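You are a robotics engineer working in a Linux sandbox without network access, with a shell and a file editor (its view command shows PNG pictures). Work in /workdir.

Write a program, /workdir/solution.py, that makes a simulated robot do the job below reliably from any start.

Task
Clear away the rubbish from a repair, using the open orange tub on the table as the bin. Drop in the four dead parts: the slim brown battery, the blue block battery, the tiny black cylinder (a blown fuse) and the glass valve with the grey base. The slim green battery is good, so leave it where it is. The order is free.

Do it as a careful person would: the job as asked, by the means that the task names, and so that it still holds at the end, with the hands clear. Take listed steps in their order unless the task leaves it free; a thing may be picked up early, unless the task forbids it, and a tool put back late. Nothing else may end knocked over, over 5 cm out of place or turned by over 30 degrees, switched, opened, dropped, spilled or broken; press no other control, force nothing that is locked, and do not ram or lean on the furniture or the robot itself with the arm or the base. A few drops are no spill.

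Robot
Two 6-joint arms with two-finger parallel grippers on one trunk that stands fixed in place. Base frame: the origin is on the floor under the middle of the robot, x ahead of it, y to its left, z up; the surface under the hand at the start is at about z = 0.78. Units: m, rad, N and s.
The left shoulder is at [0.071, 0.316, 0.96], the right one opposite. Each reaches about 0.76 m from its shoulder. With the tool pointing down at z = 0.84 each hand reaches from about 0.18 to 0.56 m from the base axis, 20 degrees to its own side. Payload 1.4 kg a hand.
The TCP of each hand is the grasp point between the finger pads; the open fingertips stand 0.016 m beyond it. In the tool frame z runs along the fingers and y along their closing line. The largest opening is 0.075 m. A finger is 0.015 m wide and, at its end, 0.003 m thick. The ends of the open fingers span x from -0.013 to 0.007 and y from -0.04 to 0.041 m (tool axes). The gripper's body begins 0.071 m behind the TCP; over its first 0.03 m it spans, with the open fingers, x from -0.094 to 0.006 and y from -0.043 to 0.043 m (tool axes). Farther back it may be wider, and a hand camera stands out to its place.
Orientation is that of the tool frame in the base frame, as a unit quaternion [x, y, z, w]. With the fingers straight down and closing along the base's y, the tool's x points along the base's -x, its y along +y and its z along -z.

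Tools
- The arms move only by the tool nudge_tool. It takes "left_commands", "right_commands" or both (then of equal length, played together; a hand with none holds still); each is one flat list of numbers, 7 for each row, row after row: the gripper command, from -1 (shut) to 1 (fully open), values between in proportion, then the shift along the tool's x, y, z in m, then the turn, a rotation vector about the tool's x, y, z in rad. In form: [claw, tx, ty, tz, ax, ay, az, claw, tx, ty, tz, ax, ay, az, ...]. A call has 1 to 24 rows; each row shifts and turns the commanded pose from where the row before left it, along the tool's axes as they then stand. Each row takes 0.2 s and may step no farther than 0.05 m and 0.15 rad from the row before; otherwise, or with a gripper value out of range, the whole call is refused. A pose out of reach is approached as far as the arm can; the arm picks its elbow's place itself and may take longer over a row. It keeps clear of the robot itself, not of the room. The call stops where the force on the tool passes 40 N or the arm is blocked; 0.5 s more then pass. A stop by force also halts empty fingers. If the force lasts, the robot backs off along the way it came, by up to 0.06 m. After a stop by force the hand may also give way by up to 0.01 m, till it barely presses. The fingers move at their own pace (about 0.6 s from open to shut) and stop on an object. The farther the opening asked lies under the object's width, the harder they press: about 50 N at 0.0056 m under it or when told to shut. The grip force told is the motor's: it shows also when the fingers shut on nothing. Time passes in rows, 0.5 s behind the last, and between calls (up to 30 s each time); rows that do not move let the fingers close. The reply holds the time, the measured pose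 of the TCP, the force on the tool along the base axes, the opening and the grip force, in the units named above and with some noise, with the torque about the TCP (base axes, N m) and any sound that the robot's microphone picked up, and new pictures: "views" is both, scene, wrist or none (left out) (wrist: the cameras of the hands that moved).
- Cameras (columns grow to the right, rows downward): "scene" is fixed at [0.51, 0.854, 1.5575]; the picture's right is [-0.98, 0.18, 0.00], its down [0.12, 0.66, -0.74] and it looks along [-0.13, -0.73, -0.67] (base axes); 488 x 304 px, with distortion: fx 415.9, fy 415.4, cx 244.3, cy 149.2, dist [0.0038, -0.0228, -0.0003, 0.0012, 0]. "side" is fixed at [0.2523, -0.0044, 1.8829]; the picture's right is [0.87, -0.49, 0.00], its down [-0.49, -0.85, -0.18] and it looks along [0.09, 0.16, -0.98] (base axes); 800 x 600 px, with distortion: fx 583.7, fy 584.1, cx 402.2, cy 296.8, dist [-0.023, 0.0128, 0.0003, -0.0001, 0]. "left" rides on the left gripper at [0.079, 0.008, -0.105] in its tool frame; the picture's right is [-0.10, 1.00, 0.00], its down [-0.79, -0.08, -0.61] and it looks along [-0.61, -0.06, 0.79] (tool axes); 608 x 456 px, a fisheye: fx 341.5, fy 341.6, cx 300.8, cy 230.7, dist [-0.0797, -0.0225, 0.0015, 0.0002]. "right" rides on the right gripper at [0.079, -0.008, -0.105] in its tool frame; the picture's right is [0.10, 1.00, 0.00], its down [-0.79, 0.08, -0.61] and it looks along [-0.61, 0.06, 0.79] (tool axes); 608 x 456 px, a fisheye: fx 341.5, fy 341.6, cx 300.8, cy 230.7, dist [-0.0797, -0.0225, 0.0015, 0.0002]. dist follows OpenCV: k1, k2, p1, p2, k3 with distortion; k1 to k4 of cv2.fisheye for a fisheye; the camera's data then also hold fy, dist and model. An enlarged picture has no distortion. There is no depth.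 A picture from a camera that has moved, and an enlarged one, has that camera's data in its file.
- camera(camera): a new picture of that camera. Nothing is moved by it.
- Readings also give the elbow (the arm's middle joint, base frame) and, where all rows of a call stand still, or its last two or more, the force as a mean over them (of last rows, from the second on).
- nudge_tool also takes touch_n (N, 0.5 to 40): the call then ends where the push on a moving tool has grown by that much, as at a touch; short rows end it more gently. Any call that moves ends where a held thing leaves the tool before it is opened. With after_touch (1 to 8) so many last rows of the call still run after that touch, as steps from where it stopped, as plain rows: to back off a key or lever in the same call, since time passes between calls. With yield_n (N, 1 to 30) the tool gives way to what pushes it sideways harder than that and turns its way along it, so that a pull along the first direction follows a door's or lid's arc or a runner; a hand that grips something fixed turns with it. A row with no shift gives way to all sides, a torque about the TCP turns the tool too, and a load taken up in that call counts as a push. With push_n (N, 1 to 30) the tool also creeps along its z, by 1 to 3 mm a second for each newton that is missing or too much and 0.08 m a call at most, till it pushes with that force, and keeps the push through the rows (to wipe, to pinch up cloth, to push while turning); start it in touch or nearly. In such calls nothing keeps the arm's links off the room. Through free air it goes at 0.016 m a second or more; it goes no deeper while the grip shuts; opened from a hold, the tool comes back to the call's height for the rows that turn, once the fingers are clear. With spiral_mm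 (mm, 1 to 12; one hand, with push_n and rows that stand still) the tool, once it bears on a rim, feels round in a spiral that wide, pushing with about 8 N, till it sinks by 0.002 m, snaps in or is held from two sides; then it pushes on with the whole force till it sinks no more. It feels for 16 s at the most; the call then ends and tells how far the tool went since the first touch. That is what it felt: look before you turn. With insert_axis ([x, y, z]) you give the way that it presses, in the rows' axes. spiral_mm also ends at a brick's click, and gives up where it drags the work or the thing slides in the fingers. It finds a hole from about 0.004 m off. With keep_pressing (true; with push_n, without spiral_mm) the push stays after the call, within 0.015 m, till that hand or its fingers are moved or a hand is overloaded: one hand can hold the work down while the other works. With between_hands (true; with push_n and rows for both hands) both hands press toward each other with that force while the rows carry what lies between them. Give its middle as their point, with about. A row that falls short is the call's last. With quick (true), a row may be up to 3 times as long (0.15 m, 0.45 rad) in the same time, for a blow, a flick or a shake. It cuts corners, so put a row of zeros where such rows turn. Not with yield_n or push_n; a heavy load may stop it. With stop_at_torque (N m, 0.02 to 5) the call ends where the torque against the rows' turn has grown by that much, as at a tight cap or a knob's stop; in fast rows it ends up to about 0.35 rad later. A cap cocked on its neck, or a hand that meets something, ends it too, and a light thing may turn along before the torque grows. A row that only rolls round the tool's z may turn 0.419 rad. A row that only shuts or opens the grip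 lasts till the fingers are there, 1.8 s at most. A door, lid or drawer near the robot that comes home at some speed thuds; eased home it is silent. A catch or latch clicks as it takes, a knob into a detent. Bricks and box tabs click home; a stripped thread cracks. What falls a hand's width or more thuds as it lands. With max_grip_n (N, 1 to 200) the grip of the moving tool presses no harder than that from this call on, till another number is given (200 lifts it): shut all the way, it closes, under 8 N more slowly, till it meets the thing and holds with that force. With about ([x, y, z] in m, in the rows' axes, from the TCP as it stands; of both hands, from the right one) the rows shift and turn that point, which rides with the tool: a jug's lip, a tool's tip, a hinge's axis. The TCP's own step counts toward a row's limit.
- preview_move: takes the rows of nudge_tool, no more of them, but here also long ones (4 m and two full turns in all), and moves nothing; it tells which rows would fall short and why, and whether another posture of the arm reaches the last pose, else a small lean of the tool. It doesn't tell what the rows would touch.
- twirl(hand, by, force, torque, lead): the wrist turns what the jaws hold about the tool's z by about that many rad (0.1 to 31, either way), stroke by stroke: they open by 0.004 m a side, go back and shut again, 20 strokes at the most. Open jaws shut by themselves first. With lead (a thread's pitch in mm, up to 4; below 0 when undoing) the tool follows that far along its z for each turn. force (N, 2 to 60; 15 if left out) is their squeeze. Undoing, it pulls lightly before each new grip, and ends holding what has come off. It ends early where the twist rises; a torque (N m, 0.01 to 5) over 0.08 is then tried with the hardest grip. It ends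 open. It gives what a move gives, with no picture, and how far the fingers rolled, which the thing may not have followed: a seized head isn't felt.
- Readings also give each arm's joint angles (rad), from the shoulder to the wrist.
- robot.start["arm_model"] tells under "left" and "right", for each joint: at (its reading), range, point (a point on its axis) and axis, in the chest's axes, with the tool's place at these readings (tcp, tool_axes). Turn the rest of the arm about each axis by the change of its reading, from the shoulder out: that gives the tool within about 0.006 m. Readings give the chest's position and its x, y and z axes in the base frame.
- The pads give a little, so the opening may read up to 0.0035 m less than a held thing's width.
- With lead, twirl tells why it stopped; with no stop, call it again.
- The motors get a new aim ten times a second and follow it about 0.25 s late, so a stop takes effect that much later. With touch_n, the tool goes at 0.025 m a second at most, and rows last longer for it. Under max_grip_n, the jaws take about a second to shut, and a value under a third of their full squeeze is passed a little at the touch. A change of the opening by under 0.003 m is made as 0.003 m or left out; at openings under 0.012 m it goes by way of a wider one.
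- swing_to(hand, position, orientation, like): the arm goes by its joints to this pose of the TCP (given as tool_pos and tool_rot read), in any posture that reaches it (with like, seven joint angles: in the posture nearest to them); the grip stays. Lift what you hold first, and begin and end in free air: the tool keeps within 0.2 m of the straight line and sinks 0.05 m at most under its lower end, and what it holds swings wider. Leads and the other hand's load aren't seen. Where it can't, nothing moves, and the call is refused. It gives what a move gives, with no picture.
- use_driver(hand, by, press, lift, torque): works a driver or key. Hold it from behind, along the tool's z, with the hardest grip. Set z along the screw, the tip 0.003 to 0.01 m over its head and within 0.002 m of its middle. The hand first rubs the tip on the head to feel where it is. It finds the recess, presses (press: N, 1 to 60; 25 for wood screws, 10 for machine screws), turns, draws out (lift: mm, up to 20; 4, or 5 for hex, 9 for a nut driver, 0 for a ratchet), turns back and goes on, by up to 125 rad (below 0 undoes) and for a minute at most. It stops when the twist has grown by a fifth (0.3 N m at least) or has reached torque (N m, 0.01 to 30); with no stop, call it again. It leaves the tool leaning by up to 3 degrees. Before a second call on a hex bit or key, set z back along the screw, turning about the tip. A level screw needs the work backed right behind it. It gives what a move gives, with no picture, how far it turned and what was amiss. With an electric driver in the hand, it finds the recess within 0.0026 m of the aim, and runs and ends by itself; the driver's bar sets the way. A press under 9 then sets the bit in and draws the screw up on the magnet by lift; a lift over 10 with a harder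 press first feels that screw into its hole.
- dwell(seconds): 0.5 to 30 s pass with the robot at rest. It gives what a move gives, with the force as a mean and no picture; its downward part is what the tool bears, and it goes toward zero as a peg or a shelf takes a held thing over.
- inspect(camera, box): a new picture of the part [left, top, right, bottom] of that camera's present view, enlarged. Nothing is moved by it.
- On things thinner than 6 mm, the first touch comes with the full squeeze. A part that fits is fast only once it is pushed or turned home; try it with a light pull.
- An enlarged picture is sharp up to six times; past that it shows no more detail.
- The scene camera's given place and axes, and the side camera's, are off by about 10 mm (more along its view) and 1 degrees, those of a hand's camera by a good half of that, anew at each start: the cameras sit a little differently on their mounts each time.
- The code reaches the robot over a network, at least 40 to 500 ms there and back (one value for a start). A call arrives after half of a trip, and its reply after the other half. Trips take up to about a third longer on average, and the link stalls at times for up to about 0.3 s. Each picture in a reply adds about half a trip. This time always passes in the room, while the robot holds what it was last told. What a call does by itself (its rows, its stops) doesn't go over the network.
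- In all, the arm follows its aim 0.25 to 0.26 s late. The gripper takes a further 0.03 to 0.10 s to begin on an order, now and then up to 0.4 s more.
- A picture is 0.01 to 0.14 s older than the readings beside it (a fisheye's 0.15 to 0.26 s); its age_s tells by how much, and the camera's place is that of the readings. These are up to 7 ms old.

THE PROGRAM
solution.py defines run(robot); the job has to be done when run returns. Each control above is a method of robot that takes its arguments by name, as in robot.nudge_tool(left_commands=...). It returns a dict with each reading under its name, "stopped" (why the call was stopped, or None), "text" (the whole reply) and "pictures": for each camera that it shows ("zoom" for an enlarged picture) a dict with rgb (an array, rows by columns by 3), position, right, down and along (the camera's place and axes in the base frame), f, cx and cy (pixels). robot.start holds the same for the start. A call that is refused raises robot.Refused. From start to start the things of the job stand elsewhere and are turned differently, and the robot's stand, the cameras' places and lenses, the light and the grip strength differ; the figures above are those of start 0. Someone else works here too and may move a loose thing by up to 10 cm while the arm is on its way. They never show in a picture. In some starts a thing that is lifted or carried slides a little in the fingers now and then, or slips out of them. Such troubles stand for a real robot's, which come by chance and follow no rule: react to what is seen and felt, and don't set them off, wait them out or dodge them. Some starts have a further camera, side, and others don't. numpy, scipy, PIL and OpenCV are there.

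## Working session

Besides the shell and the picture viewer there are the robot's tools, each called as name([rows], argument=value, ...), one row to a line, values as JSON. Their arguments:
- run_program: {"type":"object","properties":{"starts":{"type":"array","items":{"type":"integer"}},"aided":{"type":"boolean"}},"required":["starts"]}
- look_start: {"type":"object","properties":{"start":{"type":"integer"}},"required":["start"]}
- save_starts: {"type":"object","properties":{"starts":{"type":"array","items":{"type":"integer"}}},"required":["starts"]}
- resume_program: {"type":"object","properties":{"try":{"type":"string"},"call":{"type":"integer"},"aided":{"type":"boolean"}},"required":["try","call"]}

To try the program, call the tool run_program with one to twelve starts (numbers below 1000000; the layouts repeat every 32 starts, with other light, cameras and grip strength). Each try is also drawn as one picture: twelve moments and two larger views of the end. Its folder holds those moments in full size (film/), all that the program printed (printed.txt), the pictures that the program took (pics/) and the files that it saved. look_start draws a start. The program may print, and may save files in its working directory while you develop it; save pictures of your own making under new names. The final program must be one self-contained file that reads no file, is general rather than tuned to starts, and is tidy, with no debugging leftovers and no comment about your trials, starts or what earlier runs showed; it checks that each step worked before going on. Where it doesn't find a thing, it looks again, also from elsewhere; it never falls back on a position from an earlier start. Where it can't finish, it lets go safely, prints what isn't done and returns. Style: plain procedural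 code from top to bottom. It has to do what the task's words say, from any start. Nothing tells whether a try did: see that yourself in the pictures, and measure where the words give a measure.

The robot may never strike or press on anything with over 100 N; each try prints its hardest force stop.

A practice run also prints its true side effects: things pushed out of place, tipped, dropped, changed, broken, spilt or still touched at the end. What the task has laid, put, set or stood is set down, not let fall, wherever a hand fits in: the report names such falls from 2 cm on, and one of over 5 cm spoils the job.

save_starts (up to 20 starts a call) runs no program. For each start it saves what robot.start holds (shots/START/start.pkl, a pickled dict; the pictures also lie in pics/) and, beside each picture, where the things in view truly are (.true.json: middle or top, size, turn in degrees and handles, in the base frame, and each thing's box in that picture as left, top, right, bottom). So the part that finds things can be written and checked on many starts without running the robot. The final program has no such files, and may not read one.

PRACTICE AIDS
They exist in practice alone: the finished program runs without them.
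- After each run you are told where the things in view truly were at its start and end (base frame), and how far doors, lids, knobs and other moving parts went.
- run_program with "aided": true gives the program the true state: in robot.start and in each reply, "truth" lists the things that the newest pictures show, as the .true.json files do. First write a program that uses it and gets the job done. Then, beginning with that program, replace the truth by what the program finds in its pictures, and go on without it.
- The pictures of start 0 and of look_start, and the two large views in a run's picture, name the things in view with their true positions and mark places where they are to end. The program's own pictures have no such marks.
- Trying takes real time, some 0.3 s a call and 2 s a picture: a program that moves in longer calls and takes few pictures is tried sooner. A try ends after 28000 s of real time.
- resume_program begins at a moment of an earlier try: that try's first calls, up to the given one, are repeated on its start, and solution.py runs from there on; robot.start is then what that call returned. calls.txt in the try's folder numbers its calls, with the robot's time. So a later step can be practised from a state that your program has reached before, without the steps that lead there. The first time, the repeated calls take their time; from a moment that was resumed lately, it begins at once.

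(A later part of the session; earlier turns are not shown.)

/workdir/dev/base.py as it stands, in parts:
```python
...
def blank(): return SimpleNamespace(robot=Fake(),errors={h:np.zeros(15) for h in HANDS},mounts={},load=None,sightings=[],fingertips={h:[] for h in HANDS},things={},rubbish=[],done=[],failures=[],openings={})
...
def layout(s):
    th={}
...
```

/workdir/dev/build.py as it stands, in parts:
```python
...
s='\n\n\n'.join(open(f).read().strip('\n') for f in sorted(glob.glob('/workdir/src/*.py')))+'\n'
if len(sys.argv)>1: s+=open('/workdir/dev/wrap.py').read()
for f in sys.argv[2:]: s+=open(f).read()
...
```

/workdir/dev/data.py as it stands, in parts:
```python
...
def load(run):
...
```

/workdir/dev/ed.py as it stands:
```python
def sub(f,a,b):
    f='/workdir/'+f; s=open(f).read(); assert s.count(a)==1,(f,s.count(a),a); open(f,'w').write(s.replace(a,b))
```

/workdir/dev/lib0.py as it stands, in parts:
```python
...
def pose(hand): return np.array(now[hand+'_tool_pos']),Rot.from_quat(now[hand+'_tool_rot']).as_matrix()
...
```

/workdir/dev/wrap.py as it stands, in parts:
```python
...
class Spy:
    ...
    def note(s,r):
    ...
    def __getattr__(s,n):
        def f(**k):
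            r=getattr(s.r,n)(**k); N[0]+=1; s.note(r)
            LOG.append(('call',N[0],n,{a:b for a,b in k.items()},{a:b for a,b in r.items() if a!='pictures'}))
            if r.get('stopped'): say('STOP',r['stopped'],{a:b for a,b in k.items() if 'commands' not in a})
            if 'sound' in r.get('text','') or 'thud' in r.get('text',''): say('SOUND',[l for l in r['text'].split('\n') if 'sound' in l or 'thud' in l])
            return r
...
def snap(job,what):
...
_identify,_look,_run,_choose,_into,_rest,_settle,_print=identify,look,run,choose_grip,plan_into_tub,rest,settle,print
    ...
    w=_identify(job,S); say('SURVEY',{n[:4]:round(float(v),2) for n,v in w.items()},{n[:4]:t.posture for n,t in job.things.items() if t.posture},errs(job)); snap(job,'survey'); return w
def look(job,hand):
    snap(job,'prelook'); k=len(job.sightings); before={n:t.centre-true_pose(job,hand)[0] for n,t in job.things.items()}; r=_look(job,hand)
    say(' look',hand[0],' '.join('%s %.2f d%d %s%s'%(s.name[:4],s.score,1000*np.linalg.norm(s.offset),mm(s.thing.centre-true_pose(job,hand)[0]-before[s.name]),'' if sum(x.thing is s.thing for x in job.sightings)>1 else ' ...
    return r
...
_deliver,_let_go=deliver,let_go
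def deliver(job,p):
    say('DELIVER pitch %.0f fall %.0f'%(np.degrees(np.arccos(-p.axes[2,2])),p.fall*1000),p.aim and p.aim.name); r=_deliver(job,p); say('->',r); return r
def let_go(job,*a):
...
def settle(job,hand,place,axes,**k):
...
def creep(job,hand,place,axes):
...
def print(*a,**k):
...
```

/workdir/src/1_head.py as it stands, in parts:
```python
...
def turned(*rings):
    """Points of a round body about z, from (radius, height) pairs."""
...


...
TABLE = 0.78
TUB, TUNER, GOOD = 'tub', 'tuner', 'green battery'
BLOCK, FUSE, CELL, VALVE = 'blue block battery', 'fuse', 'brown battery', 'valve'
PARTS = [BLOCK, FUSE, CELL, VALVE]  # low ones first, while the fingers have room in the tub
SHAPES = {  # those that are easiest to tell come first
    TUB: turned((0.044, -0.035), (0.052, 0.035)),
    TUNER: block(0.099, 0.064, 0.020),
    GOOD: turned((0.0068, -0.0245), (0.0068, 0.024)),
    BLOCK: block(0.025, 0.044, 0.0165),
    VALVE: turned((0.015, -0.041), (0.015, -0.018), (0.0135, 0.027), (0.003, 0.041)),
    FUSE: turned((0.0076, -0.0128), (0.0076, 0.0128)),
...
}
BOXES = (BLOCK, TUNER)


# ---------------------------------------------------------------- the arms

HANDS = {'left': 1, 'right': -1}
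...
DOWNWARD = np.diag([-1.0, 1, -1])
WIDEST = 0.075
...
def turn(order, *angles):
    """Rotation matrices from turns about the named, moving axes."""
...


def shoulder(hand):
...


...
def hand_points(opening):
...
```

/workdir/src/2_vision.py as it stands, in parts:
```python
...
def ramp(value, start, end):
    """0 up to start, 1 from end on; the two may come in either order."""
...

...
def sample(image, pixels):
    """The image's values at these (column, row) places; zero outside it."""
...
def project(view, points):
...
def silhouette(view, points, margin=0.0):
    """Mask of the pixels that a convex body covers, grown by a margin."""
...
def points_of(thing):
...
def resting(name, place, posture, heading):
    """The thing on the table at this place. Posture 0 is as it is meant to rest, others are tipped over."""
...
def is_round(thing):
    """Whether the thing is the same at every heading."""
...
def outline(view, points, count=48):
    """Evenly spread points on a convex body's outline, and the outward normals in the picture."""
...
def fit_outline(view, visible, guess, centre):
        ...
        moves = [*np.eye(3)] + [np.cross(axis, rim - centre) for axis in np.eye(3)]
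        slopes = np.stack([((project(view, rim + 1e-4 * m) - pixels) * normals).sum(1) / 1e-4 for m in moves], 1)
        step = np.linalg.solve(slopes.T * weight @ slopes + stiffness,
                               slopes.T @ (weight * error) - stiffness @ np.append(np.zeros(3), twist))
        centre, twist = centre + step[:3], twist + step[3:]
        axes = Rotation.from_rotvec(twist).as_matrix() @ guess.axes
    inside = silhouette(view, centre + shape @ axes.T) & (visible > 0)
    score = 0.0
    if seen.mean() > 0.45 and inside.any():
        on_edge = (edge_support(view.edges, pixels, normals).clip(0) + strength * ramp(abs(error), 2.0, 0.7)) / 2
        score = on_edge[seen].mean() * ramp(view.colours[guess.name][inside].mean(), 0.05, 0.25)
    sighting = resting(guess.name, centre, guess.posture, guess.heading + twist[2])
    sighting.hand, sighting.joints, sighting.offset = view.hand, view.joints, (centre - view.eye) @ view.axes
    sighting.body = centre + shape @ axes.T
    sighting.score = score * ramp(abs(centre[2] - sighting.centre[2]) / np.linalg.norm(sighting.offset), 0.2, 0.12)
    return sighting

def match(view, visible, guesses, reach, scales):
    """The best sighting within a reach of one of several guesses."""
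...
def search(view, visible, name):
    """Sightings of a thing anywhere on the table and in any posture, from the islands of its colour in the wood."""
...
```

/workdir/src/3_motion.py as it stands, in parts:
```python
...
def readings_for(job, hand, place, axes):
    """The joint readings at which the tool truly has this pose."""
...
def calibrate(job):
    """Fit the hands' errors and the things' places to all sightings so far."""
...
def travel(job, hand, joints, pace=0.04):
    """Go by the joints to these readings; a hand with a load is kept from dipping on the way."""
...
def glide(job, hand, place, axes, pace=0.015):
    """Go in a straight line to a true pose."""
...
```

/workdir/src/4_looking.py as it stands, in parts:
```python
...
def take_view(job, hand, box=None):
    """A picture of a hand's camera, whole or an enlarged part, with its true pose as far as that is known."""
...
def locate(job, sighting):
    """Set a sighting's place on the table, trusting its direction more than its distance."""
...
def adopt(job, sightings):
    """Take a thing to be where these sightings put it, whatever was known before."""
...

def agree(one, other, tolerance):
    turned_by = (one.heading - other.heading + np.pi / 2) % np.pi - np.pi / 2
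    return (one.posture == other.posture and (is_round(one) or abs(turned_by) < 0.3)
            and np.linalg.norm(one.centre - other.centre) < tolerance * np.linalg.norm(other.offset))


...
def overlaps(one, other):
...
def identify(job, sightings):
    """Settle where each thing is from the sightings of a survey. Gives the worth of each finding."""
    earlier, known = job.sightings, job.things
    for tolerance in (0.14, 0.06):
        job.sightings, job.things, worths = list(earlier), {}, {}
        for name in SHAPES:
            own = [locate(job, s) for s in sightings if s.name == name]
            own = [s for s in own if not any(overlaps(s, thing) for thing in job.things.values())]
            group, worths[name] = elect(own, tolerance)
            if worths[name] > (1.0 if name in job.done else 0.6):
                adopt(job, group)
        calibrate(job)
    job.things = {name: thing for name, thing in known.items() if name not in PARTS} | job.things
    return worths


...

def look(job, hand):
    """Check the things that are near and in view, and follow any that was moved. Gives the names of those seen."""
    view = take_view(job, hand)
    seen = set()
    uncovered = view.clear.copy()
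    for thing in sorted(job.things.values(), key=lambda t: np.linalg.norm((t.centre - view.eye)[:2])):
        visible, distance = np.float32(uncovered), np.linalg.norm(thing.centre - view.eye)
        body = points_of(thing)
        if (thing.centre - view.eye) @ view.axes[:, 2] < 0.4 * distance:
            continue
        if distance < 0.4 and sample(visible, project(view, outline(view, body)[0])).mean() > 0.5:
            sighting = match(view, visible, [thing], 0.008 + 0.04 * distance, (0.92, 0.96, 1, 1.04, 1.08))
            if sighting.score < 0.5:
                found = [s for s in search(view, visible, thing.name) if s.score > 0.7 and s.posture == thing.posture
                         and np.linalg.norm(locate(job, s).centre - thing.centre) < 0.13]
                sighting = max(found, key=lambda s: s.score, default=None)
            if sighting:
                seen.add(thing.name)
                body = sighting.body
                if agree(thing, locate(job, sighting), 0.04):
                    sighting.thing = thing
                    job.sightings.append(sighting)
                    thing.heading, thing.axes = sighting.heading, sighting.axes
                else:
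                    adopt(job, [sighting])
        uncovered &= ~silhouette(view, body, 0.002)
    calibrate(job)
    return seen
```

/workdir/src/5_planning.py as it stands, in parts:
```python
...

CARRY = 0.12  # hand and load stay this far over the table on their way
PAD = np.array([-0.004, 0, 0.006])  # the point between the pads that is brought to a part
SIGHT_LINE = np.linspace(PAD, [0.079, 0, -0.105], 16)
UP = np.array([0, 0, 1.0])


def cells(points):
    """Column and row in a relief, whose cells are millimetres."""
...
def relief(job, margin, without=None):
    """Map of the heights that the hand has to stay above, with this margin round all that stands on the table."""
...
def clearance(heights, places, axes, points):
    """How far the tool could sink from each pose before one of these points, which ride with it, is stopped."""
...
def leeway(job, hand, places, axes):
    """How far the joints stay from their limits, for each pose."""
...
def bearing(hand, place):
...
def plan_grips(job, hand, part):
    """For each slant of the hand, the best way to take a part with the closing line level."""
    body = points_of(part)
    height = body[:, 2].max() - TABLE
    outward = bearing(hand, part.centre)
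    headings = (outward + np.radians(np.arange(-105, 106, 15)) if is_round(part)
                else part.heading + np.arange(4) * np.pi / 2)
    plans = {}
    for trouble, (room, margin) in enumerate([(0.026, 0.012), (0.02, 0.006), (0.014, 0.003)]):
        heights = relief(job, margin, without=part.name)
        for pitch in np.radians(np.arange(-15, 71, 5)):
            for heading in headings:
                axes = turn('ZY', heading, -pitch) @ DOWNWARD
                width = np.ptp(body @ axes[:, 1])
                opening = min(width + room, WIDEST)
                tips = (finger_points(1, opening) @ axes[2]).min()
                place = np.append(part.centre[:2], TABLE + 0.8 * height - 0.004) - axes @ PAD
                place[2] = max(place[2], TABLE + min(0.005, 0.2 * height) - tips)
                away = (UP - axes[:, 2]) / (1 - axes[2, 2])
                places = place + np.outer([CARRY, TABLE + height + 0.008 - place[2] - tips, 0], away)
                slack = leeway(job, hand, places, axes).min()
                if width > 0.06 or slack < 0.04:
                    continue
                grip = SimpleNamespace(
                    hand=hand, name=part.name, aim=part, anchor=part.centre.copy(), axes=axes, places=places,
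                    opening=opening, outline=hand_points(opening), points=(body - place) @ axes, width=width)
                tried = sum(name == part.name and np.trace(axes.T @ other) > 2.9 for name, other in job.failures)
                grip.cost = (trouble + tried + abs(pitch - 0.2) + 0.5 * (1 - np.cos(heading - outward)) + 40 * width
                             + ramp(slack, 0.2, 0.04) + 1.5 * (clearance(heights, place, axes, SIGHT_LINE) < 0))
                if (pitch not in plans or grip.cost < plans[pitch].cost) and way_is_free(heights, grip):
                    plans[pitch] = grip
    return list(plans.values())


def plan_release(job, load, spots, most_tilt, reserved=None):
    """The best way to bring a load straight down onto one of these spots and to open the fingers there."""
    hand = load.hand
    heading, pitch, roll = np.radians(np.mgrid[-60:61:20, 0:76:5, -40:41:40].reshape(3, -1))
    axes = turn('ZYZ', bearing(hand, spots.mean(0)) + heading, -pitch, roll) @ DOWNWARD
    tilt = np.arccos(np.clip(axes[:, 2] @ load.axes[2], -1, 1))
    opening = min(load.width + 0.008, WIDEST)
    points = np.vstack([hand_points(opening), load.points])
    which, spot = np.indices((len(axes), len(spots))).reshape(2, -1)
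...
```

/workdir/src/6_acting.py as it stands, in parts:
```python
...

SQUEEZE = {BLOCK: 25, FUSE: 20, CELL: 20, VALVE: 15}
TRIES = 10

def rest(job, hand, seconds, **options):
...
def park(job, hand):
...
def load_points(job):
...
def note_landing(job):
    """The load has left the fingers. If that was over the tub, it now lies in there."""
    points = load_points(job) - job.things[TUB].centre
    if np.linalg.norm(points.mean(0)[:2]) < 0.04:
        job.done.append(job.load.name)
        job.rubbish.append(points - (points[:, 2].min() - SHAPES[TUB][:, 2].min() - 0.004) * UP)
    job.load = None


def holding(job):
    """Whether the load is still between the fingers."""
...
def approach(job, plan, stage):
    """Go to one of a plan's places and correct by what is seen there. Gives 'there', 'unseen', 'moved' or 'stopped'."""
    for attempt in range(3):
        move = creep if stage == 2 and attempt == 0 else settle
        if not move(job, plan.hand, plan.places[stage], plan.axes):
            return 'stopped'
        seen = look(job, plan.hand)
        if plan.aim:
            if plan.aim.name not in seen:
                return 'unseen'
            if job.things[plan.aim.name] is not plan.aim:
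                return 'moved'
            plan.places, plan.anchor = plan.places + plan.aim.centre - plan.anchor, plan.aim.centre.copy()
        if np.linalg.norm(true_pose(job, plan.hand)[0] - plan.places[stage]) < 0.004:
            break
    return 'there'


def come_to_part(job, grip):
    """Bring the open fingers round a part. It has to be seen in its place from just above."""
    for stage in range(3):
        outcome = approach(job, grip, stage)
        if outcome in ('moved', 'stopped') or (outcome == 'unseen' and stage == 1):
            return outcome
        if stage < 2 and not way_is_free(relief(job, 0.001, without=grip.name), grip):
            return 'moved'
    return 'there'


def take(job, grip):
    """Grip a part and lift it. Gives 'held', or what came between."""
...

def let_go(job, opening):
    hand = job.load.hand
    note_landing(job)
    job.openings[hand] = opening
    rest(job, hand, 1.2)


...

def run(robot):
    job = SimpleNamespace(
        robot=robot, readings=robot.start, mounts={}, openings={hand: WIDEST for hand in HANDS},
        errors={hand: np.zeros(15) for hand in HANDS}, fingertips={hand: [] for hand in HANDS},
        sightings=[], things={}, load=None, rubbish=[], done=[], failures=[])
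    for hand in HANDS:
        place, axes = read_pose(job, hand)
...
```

View /workdir/dev/v.png

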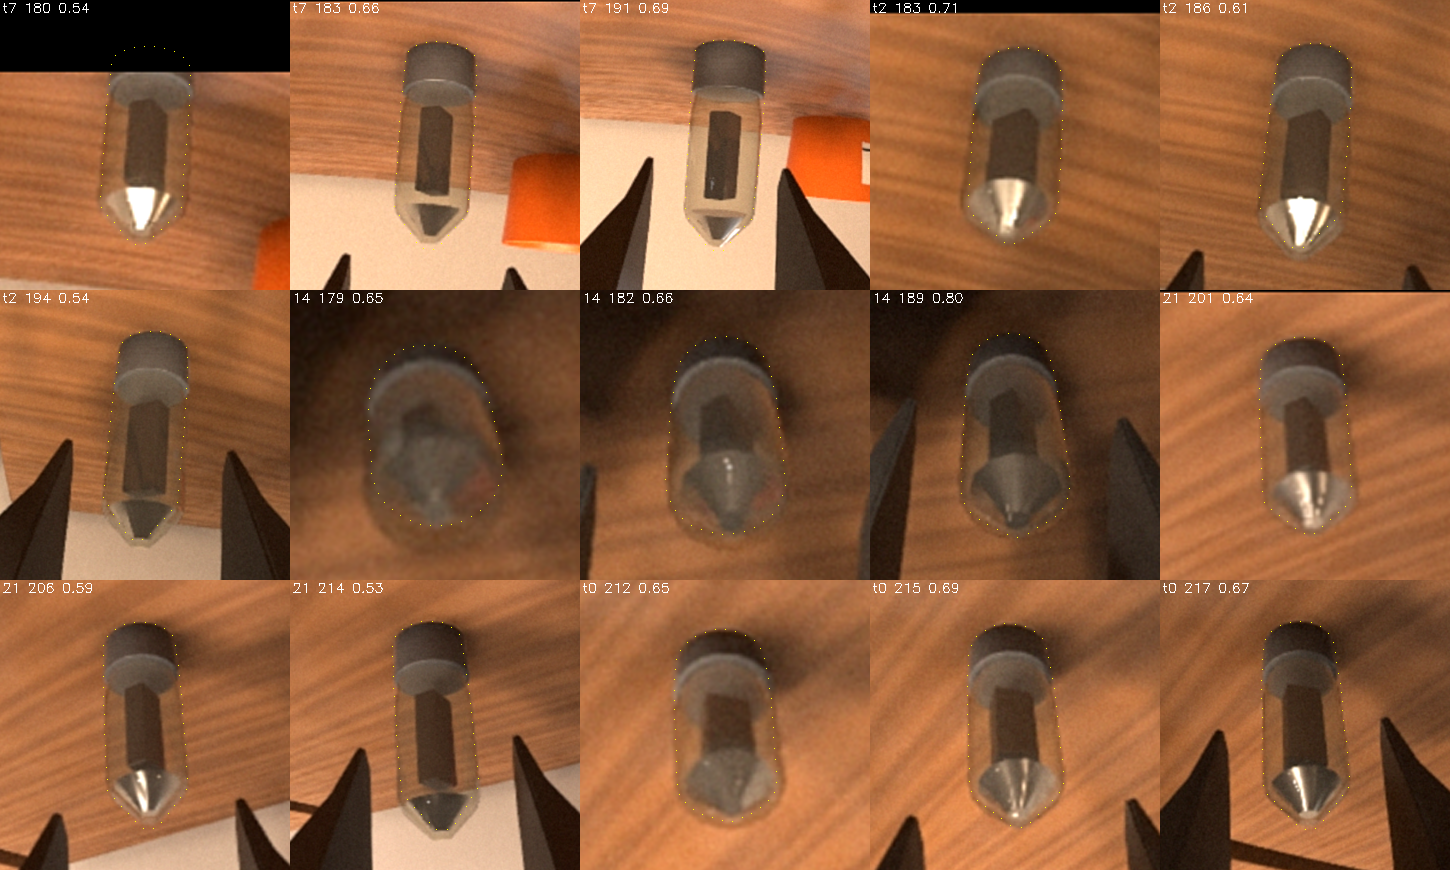

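```bash
cd /workdir && python3 - <<'EOF'
import sys; sys.path.insert(0,'dev')
from ed import sub
sub('src/1_head.py',"(0.0135, 0.027), (0.003, 0.041))","(0.0138, 0.027), (0.0035, 0.0415))")
sub('src/1_head.py',"BOXES = (BLOCK, TUNER)\n","""BOXES = (BLOCK, TUNER)
CLARITY = {VALVE: 0.7, CELL: 0.85}  # glass, and brown on wood, show fainter outlines than the rest
HEAVINESS = {BLOCK: 1.5, FUSE: 0.5, CELL: 0.8, VALVE: 1.2}
SQUEEZE = {BLOCK: 25, FUSE: 20, CELL: 20, VALVE: 15}
""")
sub('src/6_acting.py',"SQUEEZE = {BLOCK: 25, FUSE: 20, CELL: 20, VALVE: 15}\n","")
sub('src/2_vision.py',"if seen.mean() > 0.45 and inside.any():","if seen.mean() > (0.3 if guess.name == TUB else 0.45) and inside.any():")
sub('src/4_looking.py','''def agree(one, other, tolerance):
    turned_by = (one.heading - other.heading + np.pi / 2) % np.pi - np.pi / 2
    return (one.posture == other.posture and (is_round(one) or abs(turned_by) < 0.3)
            and np.linalg.norm(one.centre - other.centre) < tolerance * np.linalg.norm(other.offset))
''','''def agree(thing, sighting, tolerance):
    """Whether a sighting fits a thing's pose. It may be off more along the line of sight than across it."""
    turned_by = (thing.heading - sighting.heading + np.pi / 2) % np.pi - np.pi / 2
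    gap = thing.centre - sighting.centre
    gap -= 0.6 * (gap @ sighting.direction) * sighting.direction
    return (thing.posture == sighting.posture and (is_round(thing) or abs(turned_by) < 0.3)
            and np.linalg.norm(gap) < tolerance * np.linalg.norm(sighting.offset))
''')
sub('src/4_looking.py',"for tolerance in (0.14, 0.06):","for tolerance in (0.12, 0.045):")
s=open('src/4_looking.py').read(); s=s[:s.index('def look(job, hand):')]+'''def find_again(job, view, visible, thing):
    """A sighting of a known thing in its place or as far from there as someone may have moved it, if there is one."""
    clarity, distance = CLARITY.get(thing.name, 1), np.linalg.norm(thing.centre - view.eye)
    best = match(view, visible, [thing], 0.008 + 0.04 * distance, (0.92, 0.96, 1, 1.04, 1.08))
    if best.score < 0.7 * clarity:
        for other in search(view, visible, thing.name):
            if (other.score > max(0.65 * clarity, best.score + 0.1) and other.posture == thing.posture
                    and np.linalg.norm(locate(job, other).centre - thing.centre) < 0.13
                    and not any(overlaps(other, known) for known in job.things.values() if known is not thing)):
                best = other
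    return locate(job, best) if best.score > 0.5 * clarity else None


def look(job, hand, aim=None):
    """Check the aim and the things near and in view, and follow any that was moved. True if the aim was seen."""
    view = take_view(job, hand)
    uncovered, aim_seen = view.clear.copy(), False
    for thing in sorted(job.things.values(), key=lambda t: np.linalg.norm((t.centre - view.eye)[:2])):
        visible, body, offset = np.float32(uncovered), points_of(thing), (thing.centre - view.eye) @ view.axes
        if offset[2] < 0.4 * np.linalg.norm(offset):
            continue
        in_view = sample(visible, project(view, outline(view, body)[0])).mean() > 0.5
        if thing is aim or (in_view and np.linalg.norm(offset) < 0.4):
            sighting = find_again(job, view, visible, thing)
            if sighting and agree(thing, sighting, 0.035):
                sighting.thing, thing.heading, thing.axes = thing, sighting.heading, sighting.axes
                job.sightings.append(sighting)
            elif sighting:
                adopt(job, [sighting])
            if sighting:
                body, aim_seen = sighting.body, aim_seen or thing is aim
        uncovered &= ~silhouette(view, body, 0.002)
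    calibrate(job)
    return aim_seen
'''; open('src/4_looking.py','w').write(s)
s=open('src/5_planning.py').read(); s=s[:s.index('def plan_release(')]+'''def list_releases(job, load, spots, most_tilt):
    """The ways to bring a load straight down onto one of these spots and to open the fingers there."""
    hand = load.hand
    heading, pitch, roll = np.radians(np.mgrid[-60:61:20, 0:76:5, -40:41:40].reshape(3, -1))
    axes = turn('ZYZ', bearing(hand, spots.mean(0)) + heading, -pitch, roll) @ DOWNWARD
    tilt = np.arccos(np.clip(axes[:, 2] @ load.axes[2], -1, 1))
    awkward = 40 * np.ptp(SHAPES[load.name][:, 2]) * tilt + 0.5 * abs(roll) + 0.3 * abs(heading) + 0.5 * pitch
    which, spot = np.indices((len(axes), len(spots))).reshape(2, -1)
    high = spots[spot] - axes[which] @ load.points.mean(0)
    high[:, 2] = TABLE + HOVER - (axes[:, 2] @ load.points.T).min(1)[which]
    keep = (leeway(job, hand, high, axes[which]) > 0.04) & (tilt[which] < most_tilt)
    axes, awkward, high = axes[which[keep]], awkward[which[keep]], high[keep]
    points = np.vstack([hand_points(load.width + SLACK), load.points])
    sink = clearance(relief(job, 0.004), high, axes, points) - 0.002
    low = high - np.outer(sink, UP)
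    room = leeway(job, hand, np.stack([high, low]), axes).min(0)
    bodies = low[:, None] + load.points @ axes.transpose(0, 2, 1)
    cost = awkward + ramp(room, 0.2, 0.04) + 100 * HEAVINESS[load.name] * (bodies[..., 2].mean(1) - TABLE)
    cost[(room < 0.04) | (HOVER - sink > 0.062)] = np.inf
    return SimpleNamespace(axes=axes, high=high, low=low, bodies=bodies, cost=cost)


def best_release(load, ways, aim):
    """The cheapest way as a plan, with a first place that is short of the spot and gives a view of it."""
    if not np.isfinite(ways.cost).any():
        return None
    k = ways.cost.argmin()
    axes, outward = ways.axes[k], bearing(load.hand, ways.high[k])
    short = ways.high[k] - (0.05 + 0.07 * ramp(-axes[2, 2], 0.9, 0.5)) * np.array([np.cos(outward), np.sin(outward), 0])
    short[2] = TABLE + CARRY - (np.vstack([load.outline, load.points]) @ axes[2]).min()
    return SimpleNamespace(hand=load.hand, aim=aim, anchor=aim and aim.centre.copy(), axes=axes, cost=ways.cost[k],
                           places=np.array([short, ways.high[k], ways.low[k]]), bottom=ways.bodies[k, :, 2].min())


def plan_into_tub(job, load):
    """The load is to fall clear of the wall, and to leave a patch of the floor for the tall valve."""
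    tub = job.things[TUB]
    spots = np.mgrid[-4:5, -4:5, 0:1].reshape(3, -1).T * 0.007
    ways = list_releases(job, load, tub.centre + spots[np.linalg.norm(spots, axis=1) < 0.03], np.inf)
    prints = (ways.bodies - tub.centre)[:, ::3, :2]
    ways.cost += 150 * HEAVINESS[load.name] * (np.linalg.norm(prints, axis=2).max(1) - 0.038).clip(0)
    if VALVE not in job.done + [load.name]:
        widest = np.zeros(len(prints))
        for patch in turned((0.023, 0))[::4, :2]:
            gaps = [np.linalg.norm(points[:, :2] - patch, axis=1).min() for points in job.rubbish]
            widest = np.maximum(widest, np.linalg.norm(prints - patch, axis=2).min(1).clip(0, min(gaps, default=1)))
        ways.cost += 3 * ramp(widest, 0.025, 0.01)
    return best_release(load, ways, tub)


def plan_hand_over(job, load):
    """A way to stand the load on the table where the other hand can take it, if that one is nearer to the tub."""
    other = min(HANDS, key=lambda hand: np.linalg.norm(job.things[TUB].centre - shoulder(hand)))
    spots = np.mgrid[0.3:0.56:0.02, -0.14:0.15:0.02, TABLE:TABLE:1j].reshape(3, -1).T
    table = cv2.convexHull(cells(np.array([sighting.thing.centre for sighting in job.sightings])))
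    column, row = cells(spots).T
    spots = spots[(relief(job, 0.045, without=load.name)[row, column] < TABLE + 0.001)
                  & (np.linalg.norm((spots - shoulder(other))[:, :2], axis=1) < 0.56)
                  & [cv2.pointPolygonTest(table, (float(c), float(r)), False) > 0 for c, r in zip(column, row)]]
    if other == load.hand or not len(spots):
        return None
    ways = list_releases(job, load, spots, 0.03)
    ways.cost += DETOUR
    return best_release(load, ways, None)


def plan_delivery(job, load):
    plans = [plan_into_tub(job, load)]
    if not plans[0] or plans[0].cost > DETOUR + 2:
        plans.append(plan_hand_over(job, load))
    return min(filter(None, plans), key=lambda plan: plan.cost, default=None)


def choose_grip(job, part):
    """The grip that best suits both the part's place and where it has to go."""
    best, best_cost = None, np.inf
    for grip in sorted((g for hand in HANDS for g in plan_grips(job, hand, part)), key=lambda g: g.cost):
        plan = plan_delivery(job, grip)
        if plan and grip.cost + plan.cost < best_cost:
            best, best_cost = grip, grip.cost + plan.cost
    return best
'''; open('src/5_planning.py','w').write(s)
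sub('src/5_planning.py',"CARRY = 0.12  # hand and load stay this far over the table on their way\n","""CARRY = 0.12  # hand and load stay this far over the table on their way
HOVER = 0.095  # a load's height before it goes down
SLACK = 0.008  # by this much the fingers open to let go
DETOUR = 10  # what a hand-over costs; a fall costs about 1 for each centimetre
""")
sub('src/5_planning.py',"slack = leeway(job, hand, places, axes).min()\n                if width > 0.06 or slack < 0.04:","room = leeway(job, hand, places, axes).min()\n                if width > 0.06 or room < 0.04:")
sub('src/5_planning.py',"ramp(slack, 0.2, 0.04) + 1.5","ramp(room, 0.2, 0.04) + 1.5")
sub('src/5_planning.py',"(room, margin) in","(extra, margin) in")
sub('src/5_planning.py',"min(width + room, WIDEST)","min(width + extra, WIDEST)")
# acting
sub('src/6_acting.py','''        job.rubbish.append(points - (points[:, 2].min() - SHAPES[TUB][:, 2].min() - 0.004) * UP)
''','''        points[:, 2] = SHAPES[TUB][:, 2].min() + 0.006 + np.ptp(SHAPES[job.load.name][:, 2])
        job.rubbish.append(points)
''')
sub('src/6_acting.py','''        seen = look(job, plan.hand)
        if plan.aim:
            if plan.aim.name not in seen:
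''','''        seen = look(job, plan.hand, plan.aim)
        if plan.aim:
            if not seen:
''')
sub('src/6_acting.py','''    """Bring the open fingers round a part. It has to be seen in its place from just above."""''','''    """Bring the open fingers round a part. They go down only as long as it is seen in its place."""''')
sub('src/6_acting.py',"(outcome == 'unseen' and stage == 1):\n            return outcome\n        if stage < 2","(outcome == 'unseen' and stage < 2):\n            return outcome\n        if stage < 2")
s=open('src/6_acting.py').read(); a=s.index('def let_go('); b=s.index('def run(robot)')
s=s[:a]+'''def let_go(job):
    hand = job.load.hand
    job.openings[hand] = job.readings[hand + '_grip_width'] + SLACK
    note_landing(job)
    rest(job, hand, 1.2)


def carry(job, place, axes):
    """Take the load to a pose. True unless stopped."""
    return not travel(job, job.load.hand, readings_for(job, job.load.hand, place, axes), pace=0.02)


def find_tub(job):
    """Look for the tub from farther back, with the load in the hand. True if it was seen."""
    hand = job.load.hand
    for pitch, back, aside in ((0.6, 0.14, 0), (0.3, 0.06, 0), (0.6, 0.22, 0), (0.5, 0.1, 0.2), (0.5, 0.1, -0.2)):
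        tub = job.things[TUB]
        outward = bearing(hand, tub.centre) + aside
        distance = np.linalg.norm((tub.centre - shoulder(hand))[:2]) - back
        axes = turn('ZY', outward, -pitch) @ DOWNWARD
        place = shoulder(hand) + distance * np.array([np.cos(outward), np.sin(outward), 0])
        place[2] = TABLE + CARRY + 0.02 - (np.vstack([job.load.outline, job.load.points]) @ axes[2]).min()
        if leeway(job, hand, place, axes) > 0.04:
            if not carry(job, place, axes):
                return False
            if look(job, hand, tub):
                return True
    return False


def deliver(job, plan, just_seen):
    """Bring the load down as planned and let it go. Gives 'delivered', or what came between."""
    hand = plan.hand
    if not carry(job, plan.places[0], plan.axes):
        return 'stopped'
    for stage in range(2):
        outcome = approach(job, plan, stage)
        if outcome in ('moved', 'stopped') or (outcome == 'unseen' and stage == 1 and not just_seen):
            glide(job, hand, plan.places[0], plan.axes)
            return outcome
    short, high, low = plan.places
    creep(job, hand, low, plan.axes)
    points = load_points(job)
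    low_enough = max(plan.bottom + 0.008, TABLE + (0 if not plan.aim else 0.028 if job.load.name == VALVE else 0.04))
    outcome = 'stopped'
    if holding(job) and points[:, 2].min() < low_enough:
        let_go(job)
        outcome = 'delivered'
    elif job.load and plan.aim:
        points[:, 2] = points[:, 2].min()
        job.rubbish.append(points - plan.aim.centre)
    glide(job, hand, high, plan.axes, pace=0.01)
    glide(job, hand, short, plan.axes)
    return outcome


def put_back(job):
    """Stand the load where it was taken."""
    hand, axes, (hover, near, place) = job.load.hand, job.load.axes, job.load.places
    if carry(job, hover, axes) and settle(job, hand, near, axes):
        creep(job, hand, place, axes)
    let_go(job)
    glide(job, hand, hover, axes, pace=0.01)


def clear_away(job, name):
    """One try at bringing a part into the tub. False if the table has to be looked over again."""
    for _ in range(3):
        grip = choose_grip(job, job.things[name])
        if not grip:
            print(f'No way was found to take the {name}.')
            return True
        for hand in HANDS:
            if hand != grip.hand:
                park(job, hand)
        outcome = take(job, grip)
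        print(f'Taking the {name} with the {grip.hand} hand: {outcome}.')
        if outcome != 'moved':
            break
    if outcome != 'held':
        if outcome != 'slipped':
            job.failures.append((name, grip.axes))
        return False
    for _ in range(5):
        plan = plan_delivery(job, grip)
        if not plan:
            break
        outcome = deliver(job, plan, just_seen=outcome == 'unseen')
        print(f'Bringing the {name} to {"the tub" if plan.aim else "the other hand"}: {outcome}.')
        lost = outcome == 'unseen' and not find_tub(job)
        if not holding(job):
            return outcome == 'delivered' and name in job.done
        if lost:
            break
    put_back(job)
    job.failures.append((name, grip.axes))
    return False


'''+s[b:]; open('src/6_acting.py','w').write(s)
sub('dev/wrap.py',"def look(job,hand):","def look(job,hand,aim=None):")
sub('dev/wrap.py',"r=_look(job,hand)","job.aim=aim and aim.name; r=_look(job,hand,aim)")
sub('dev/wrap.py',"snap(job,'prelook'); k","job.aim=aim and aim.name; snap(job,'prelook'); k")
sub('dev/wrap.py',"def deliver(job,p):","def deliver(job,p,**k):")
sub('dev/wrap.py',"fall %.0f'%(np.degrees(np.arccos(-p.axes[2,2])),p.fall*1000),p.aim and p.aim.name); r=_deliver(job,p)","bottom %.0f cost %.1f'%(np.degrees(np.arccos(-p.axes[2,2])),(p.bottom-TABLE)*1000,p.cost),p.aim and p.aim.name); r=_deliver(job,p,**k)")
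sub('dev/wrap.py',"N[0]+=1; s.note(r)\n","N[0]+=1; s.note(r)\n            assert N[0]<620,'too many calls'\n")
EOF
cat > dev/plan1.py <<'EOF'
from base import *
def deg(c): return np.degrees(np.arccos(np.clip(c,-1,1)))
def simulate(job,s):
    job.sightings=[SimpleNamespace(thing=t) for t in job.things.values()]; t0=time.time(); out=[]
    for n in [n for n in PARTS if n in job.things]:
        for again in range(2):
            g=choose_grip(job,job.things[n])
            if not g: out.append(n[:4]+' NO GRIP'); job.things.pop(n); break
            old=job.things.pop(n); r=plan_delivery(job,g); P=r.places[-1]+g.points@r.axes.T
            if not r.aim:
                job.things[n]=resting(n,P.mean(0),old.posture,old.heading+np.arctan2(*(r.axes@g.axes.T)[[1,0],0])); out.append(n[:4]+' RELAY '+g.hand[0]+str(P.mean(0)[:2].round(2))); continue
            P-=job.things[TUB].centre; c=(P.mean(0)[:2]*1000).round().astype(int); P[:,2]=-0.029+np.ptp(SHAPES[n][:,2]); job.rubbish.append(P); job.done.append(n)
            out.append('%s %s g%.0f c%.1f r%.0f/%.0f b%.0f %d,%d%s'%(n[:4],g.hand[0],deg(-g.axes[2,2]),g.cost,deg(-r.axes[2,2]),deg(r.axes[2]@g.axes[2]),(r.bottom-TABLE)*1000,*c,' SHORT!' if leeway(job,g.hand,r.places[0],r.axes)<0 else '')); break
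    print(s,' | '.join(out),'%.0fs'%(time.time()-t0),flush=True)
if __name__=='__main__':
  for s in map(int,sys.argv[1:]) if len(sys.argv)>1 else range(32):
    job=blank(); job.things=layout(s); simulate(job,s)
EOF
export OMP_NUM_THREADS=1; (python3 dev/plan1.py 0 2 5 7 9 14 1 > /tmp/o1 2>&1 & python3 dev/plan1.py 20 22 25 27 31 13 21 > /tmp/o2 2>&1; wait); cat /tmp/o1 /tmp/o2; python3 dev/ev7.py 14 21 31
```

```text
0 blue l g15 c1.1 r15/10 b9 0,14 | fuse l g15 c0.7 r15/0 b25 0,7 | brow l g30 c0.9 r30/0 b7 14,-21 | valv l g25 c1.4 r20/5 b13 -14,-14 32s
2 blue r g20 c1.2 r30/19 b26 14,-7 | fuse l g35 c1.0 r35/0 b25 7,-7 | brow r g45 c1.2 r45/0 b10 0,28 | valv r g40 c1.7 r40/0 b9 -21,7 26s
5 blue l g25 c1.2 r30/19 b26 14,7 | fuse l g30 c0.9 r30/0 b25 7,7 | brow l g40 c1.0 r40/0 b6 0,-21 | valv r g60 c2.0 r55/5 b17 -21,0 21s
7 blue RELAY l[ 0.54 -0.02] | blue r g45 c2.4 r55/10 b43 14,7 | fuse r g50 c1.3 r55/5 b34 14,7 | brow r g55 c1.3 r60/5 b26 21,-14 | valv r g50 c1.9 r50/0 b12 -21,-7 7s
9 blue l g15 c2.1 r50/65 b24 14,-14 | fuse l g50 c1.3 r50/0 b25 21,-14 | brow r g50 c1.2 r55/5 b13 21,14 | valv l g60 c2.1 r55/5 b8 -14,7 15s
14 blue r g0 c1.5 r20/20 b10 14,-7 | fuse r g10 c0.8 r10/0 b25 0,-14 | brow r g5 c0.7 r0/5 b6 -21,-14 | valv r g10 c1.3 r10/0 b6 -14,14 35s
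1 blue l g20 c1.2 r20/13 b10 -7,-14 | fuse r g15 c0.8 r15/0 b25 -7,-7 | brow l g10 c0.6 r5/5 b6 -14,21 | valv r g10 c1.2 r15/5 b6 14,14 53s
20 blue l g35 c2.4 r50/15 b42 0,-14 | fuse l g50 c1.3 r55/5 b34 14,-7 | brow l g55 c1.3 r60/5 b22 28,7 | valv r g60 c2.0 r65/5 b16 0,21 5s
22 blue l g45 c1.8 r45/0 b39 7,7 | fuse l g50 c1.3 r50/0 b25 28,-7 | brow l g45 c1.1 r45/0 b25 0,7 | valv l g55 c2.0 r55/0 b25 -7,-21 9s
25 blue r g40 c1.7 r40/0 b30 7,7 | fuse r g45 c1.6 r45/0 b25 21,7 | brow r g40 c1.0 r40/0 b25 -14,-7 | valv r g40 c1.7 r40/0 b25 -14,-7 17s
27 blue l g50 c1.7 r50/0 b47 0,-14 | fuse l g50 c1.3 r55/5 b34 14,-7 | brow l g55 c1.3 r60/5 b22 28,7 | valv r g55 c2.0 r70/15 b14 -7,14 10s
31 blue l g10 c1.2 r25/18 b15 14,-7 | fuse r g25 c0.8 r25/0 b25 7,-7 | brow r g30 c0.9 r35/5 b6 7,28 | valv r g25 c1.4 r25/0 b6 -21,0 36s
13 blue r g40 c2.4 r55/15 b43 14,7 | fuse r g40 c1.1 r50/10 b34 7,7 | brow r g55 c1.3 r55/0 b25 28,0 | valv r g50 c1.9 r50/0 b12 -21,-7 15s
21 blue l g15 c3.3 r20/13 b12 7,14 | fuse l g15 c0.7 r15/0 b25 7,7 | brow l g20 c0.7 r25/5 b7 14,-21 | valv l g35 c1.6 r35/0 b6 -14,-14 31sTraceback (most recent call last):
  File "/workdir/dev/ev7.py", line 16, in <module>
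    survey(job,[TUB]+PARTS)
    ~~~~~~^^^^^^^^^^^^^^^^^
TypeError: survey() takes 1 positional argument but 2 were given
```

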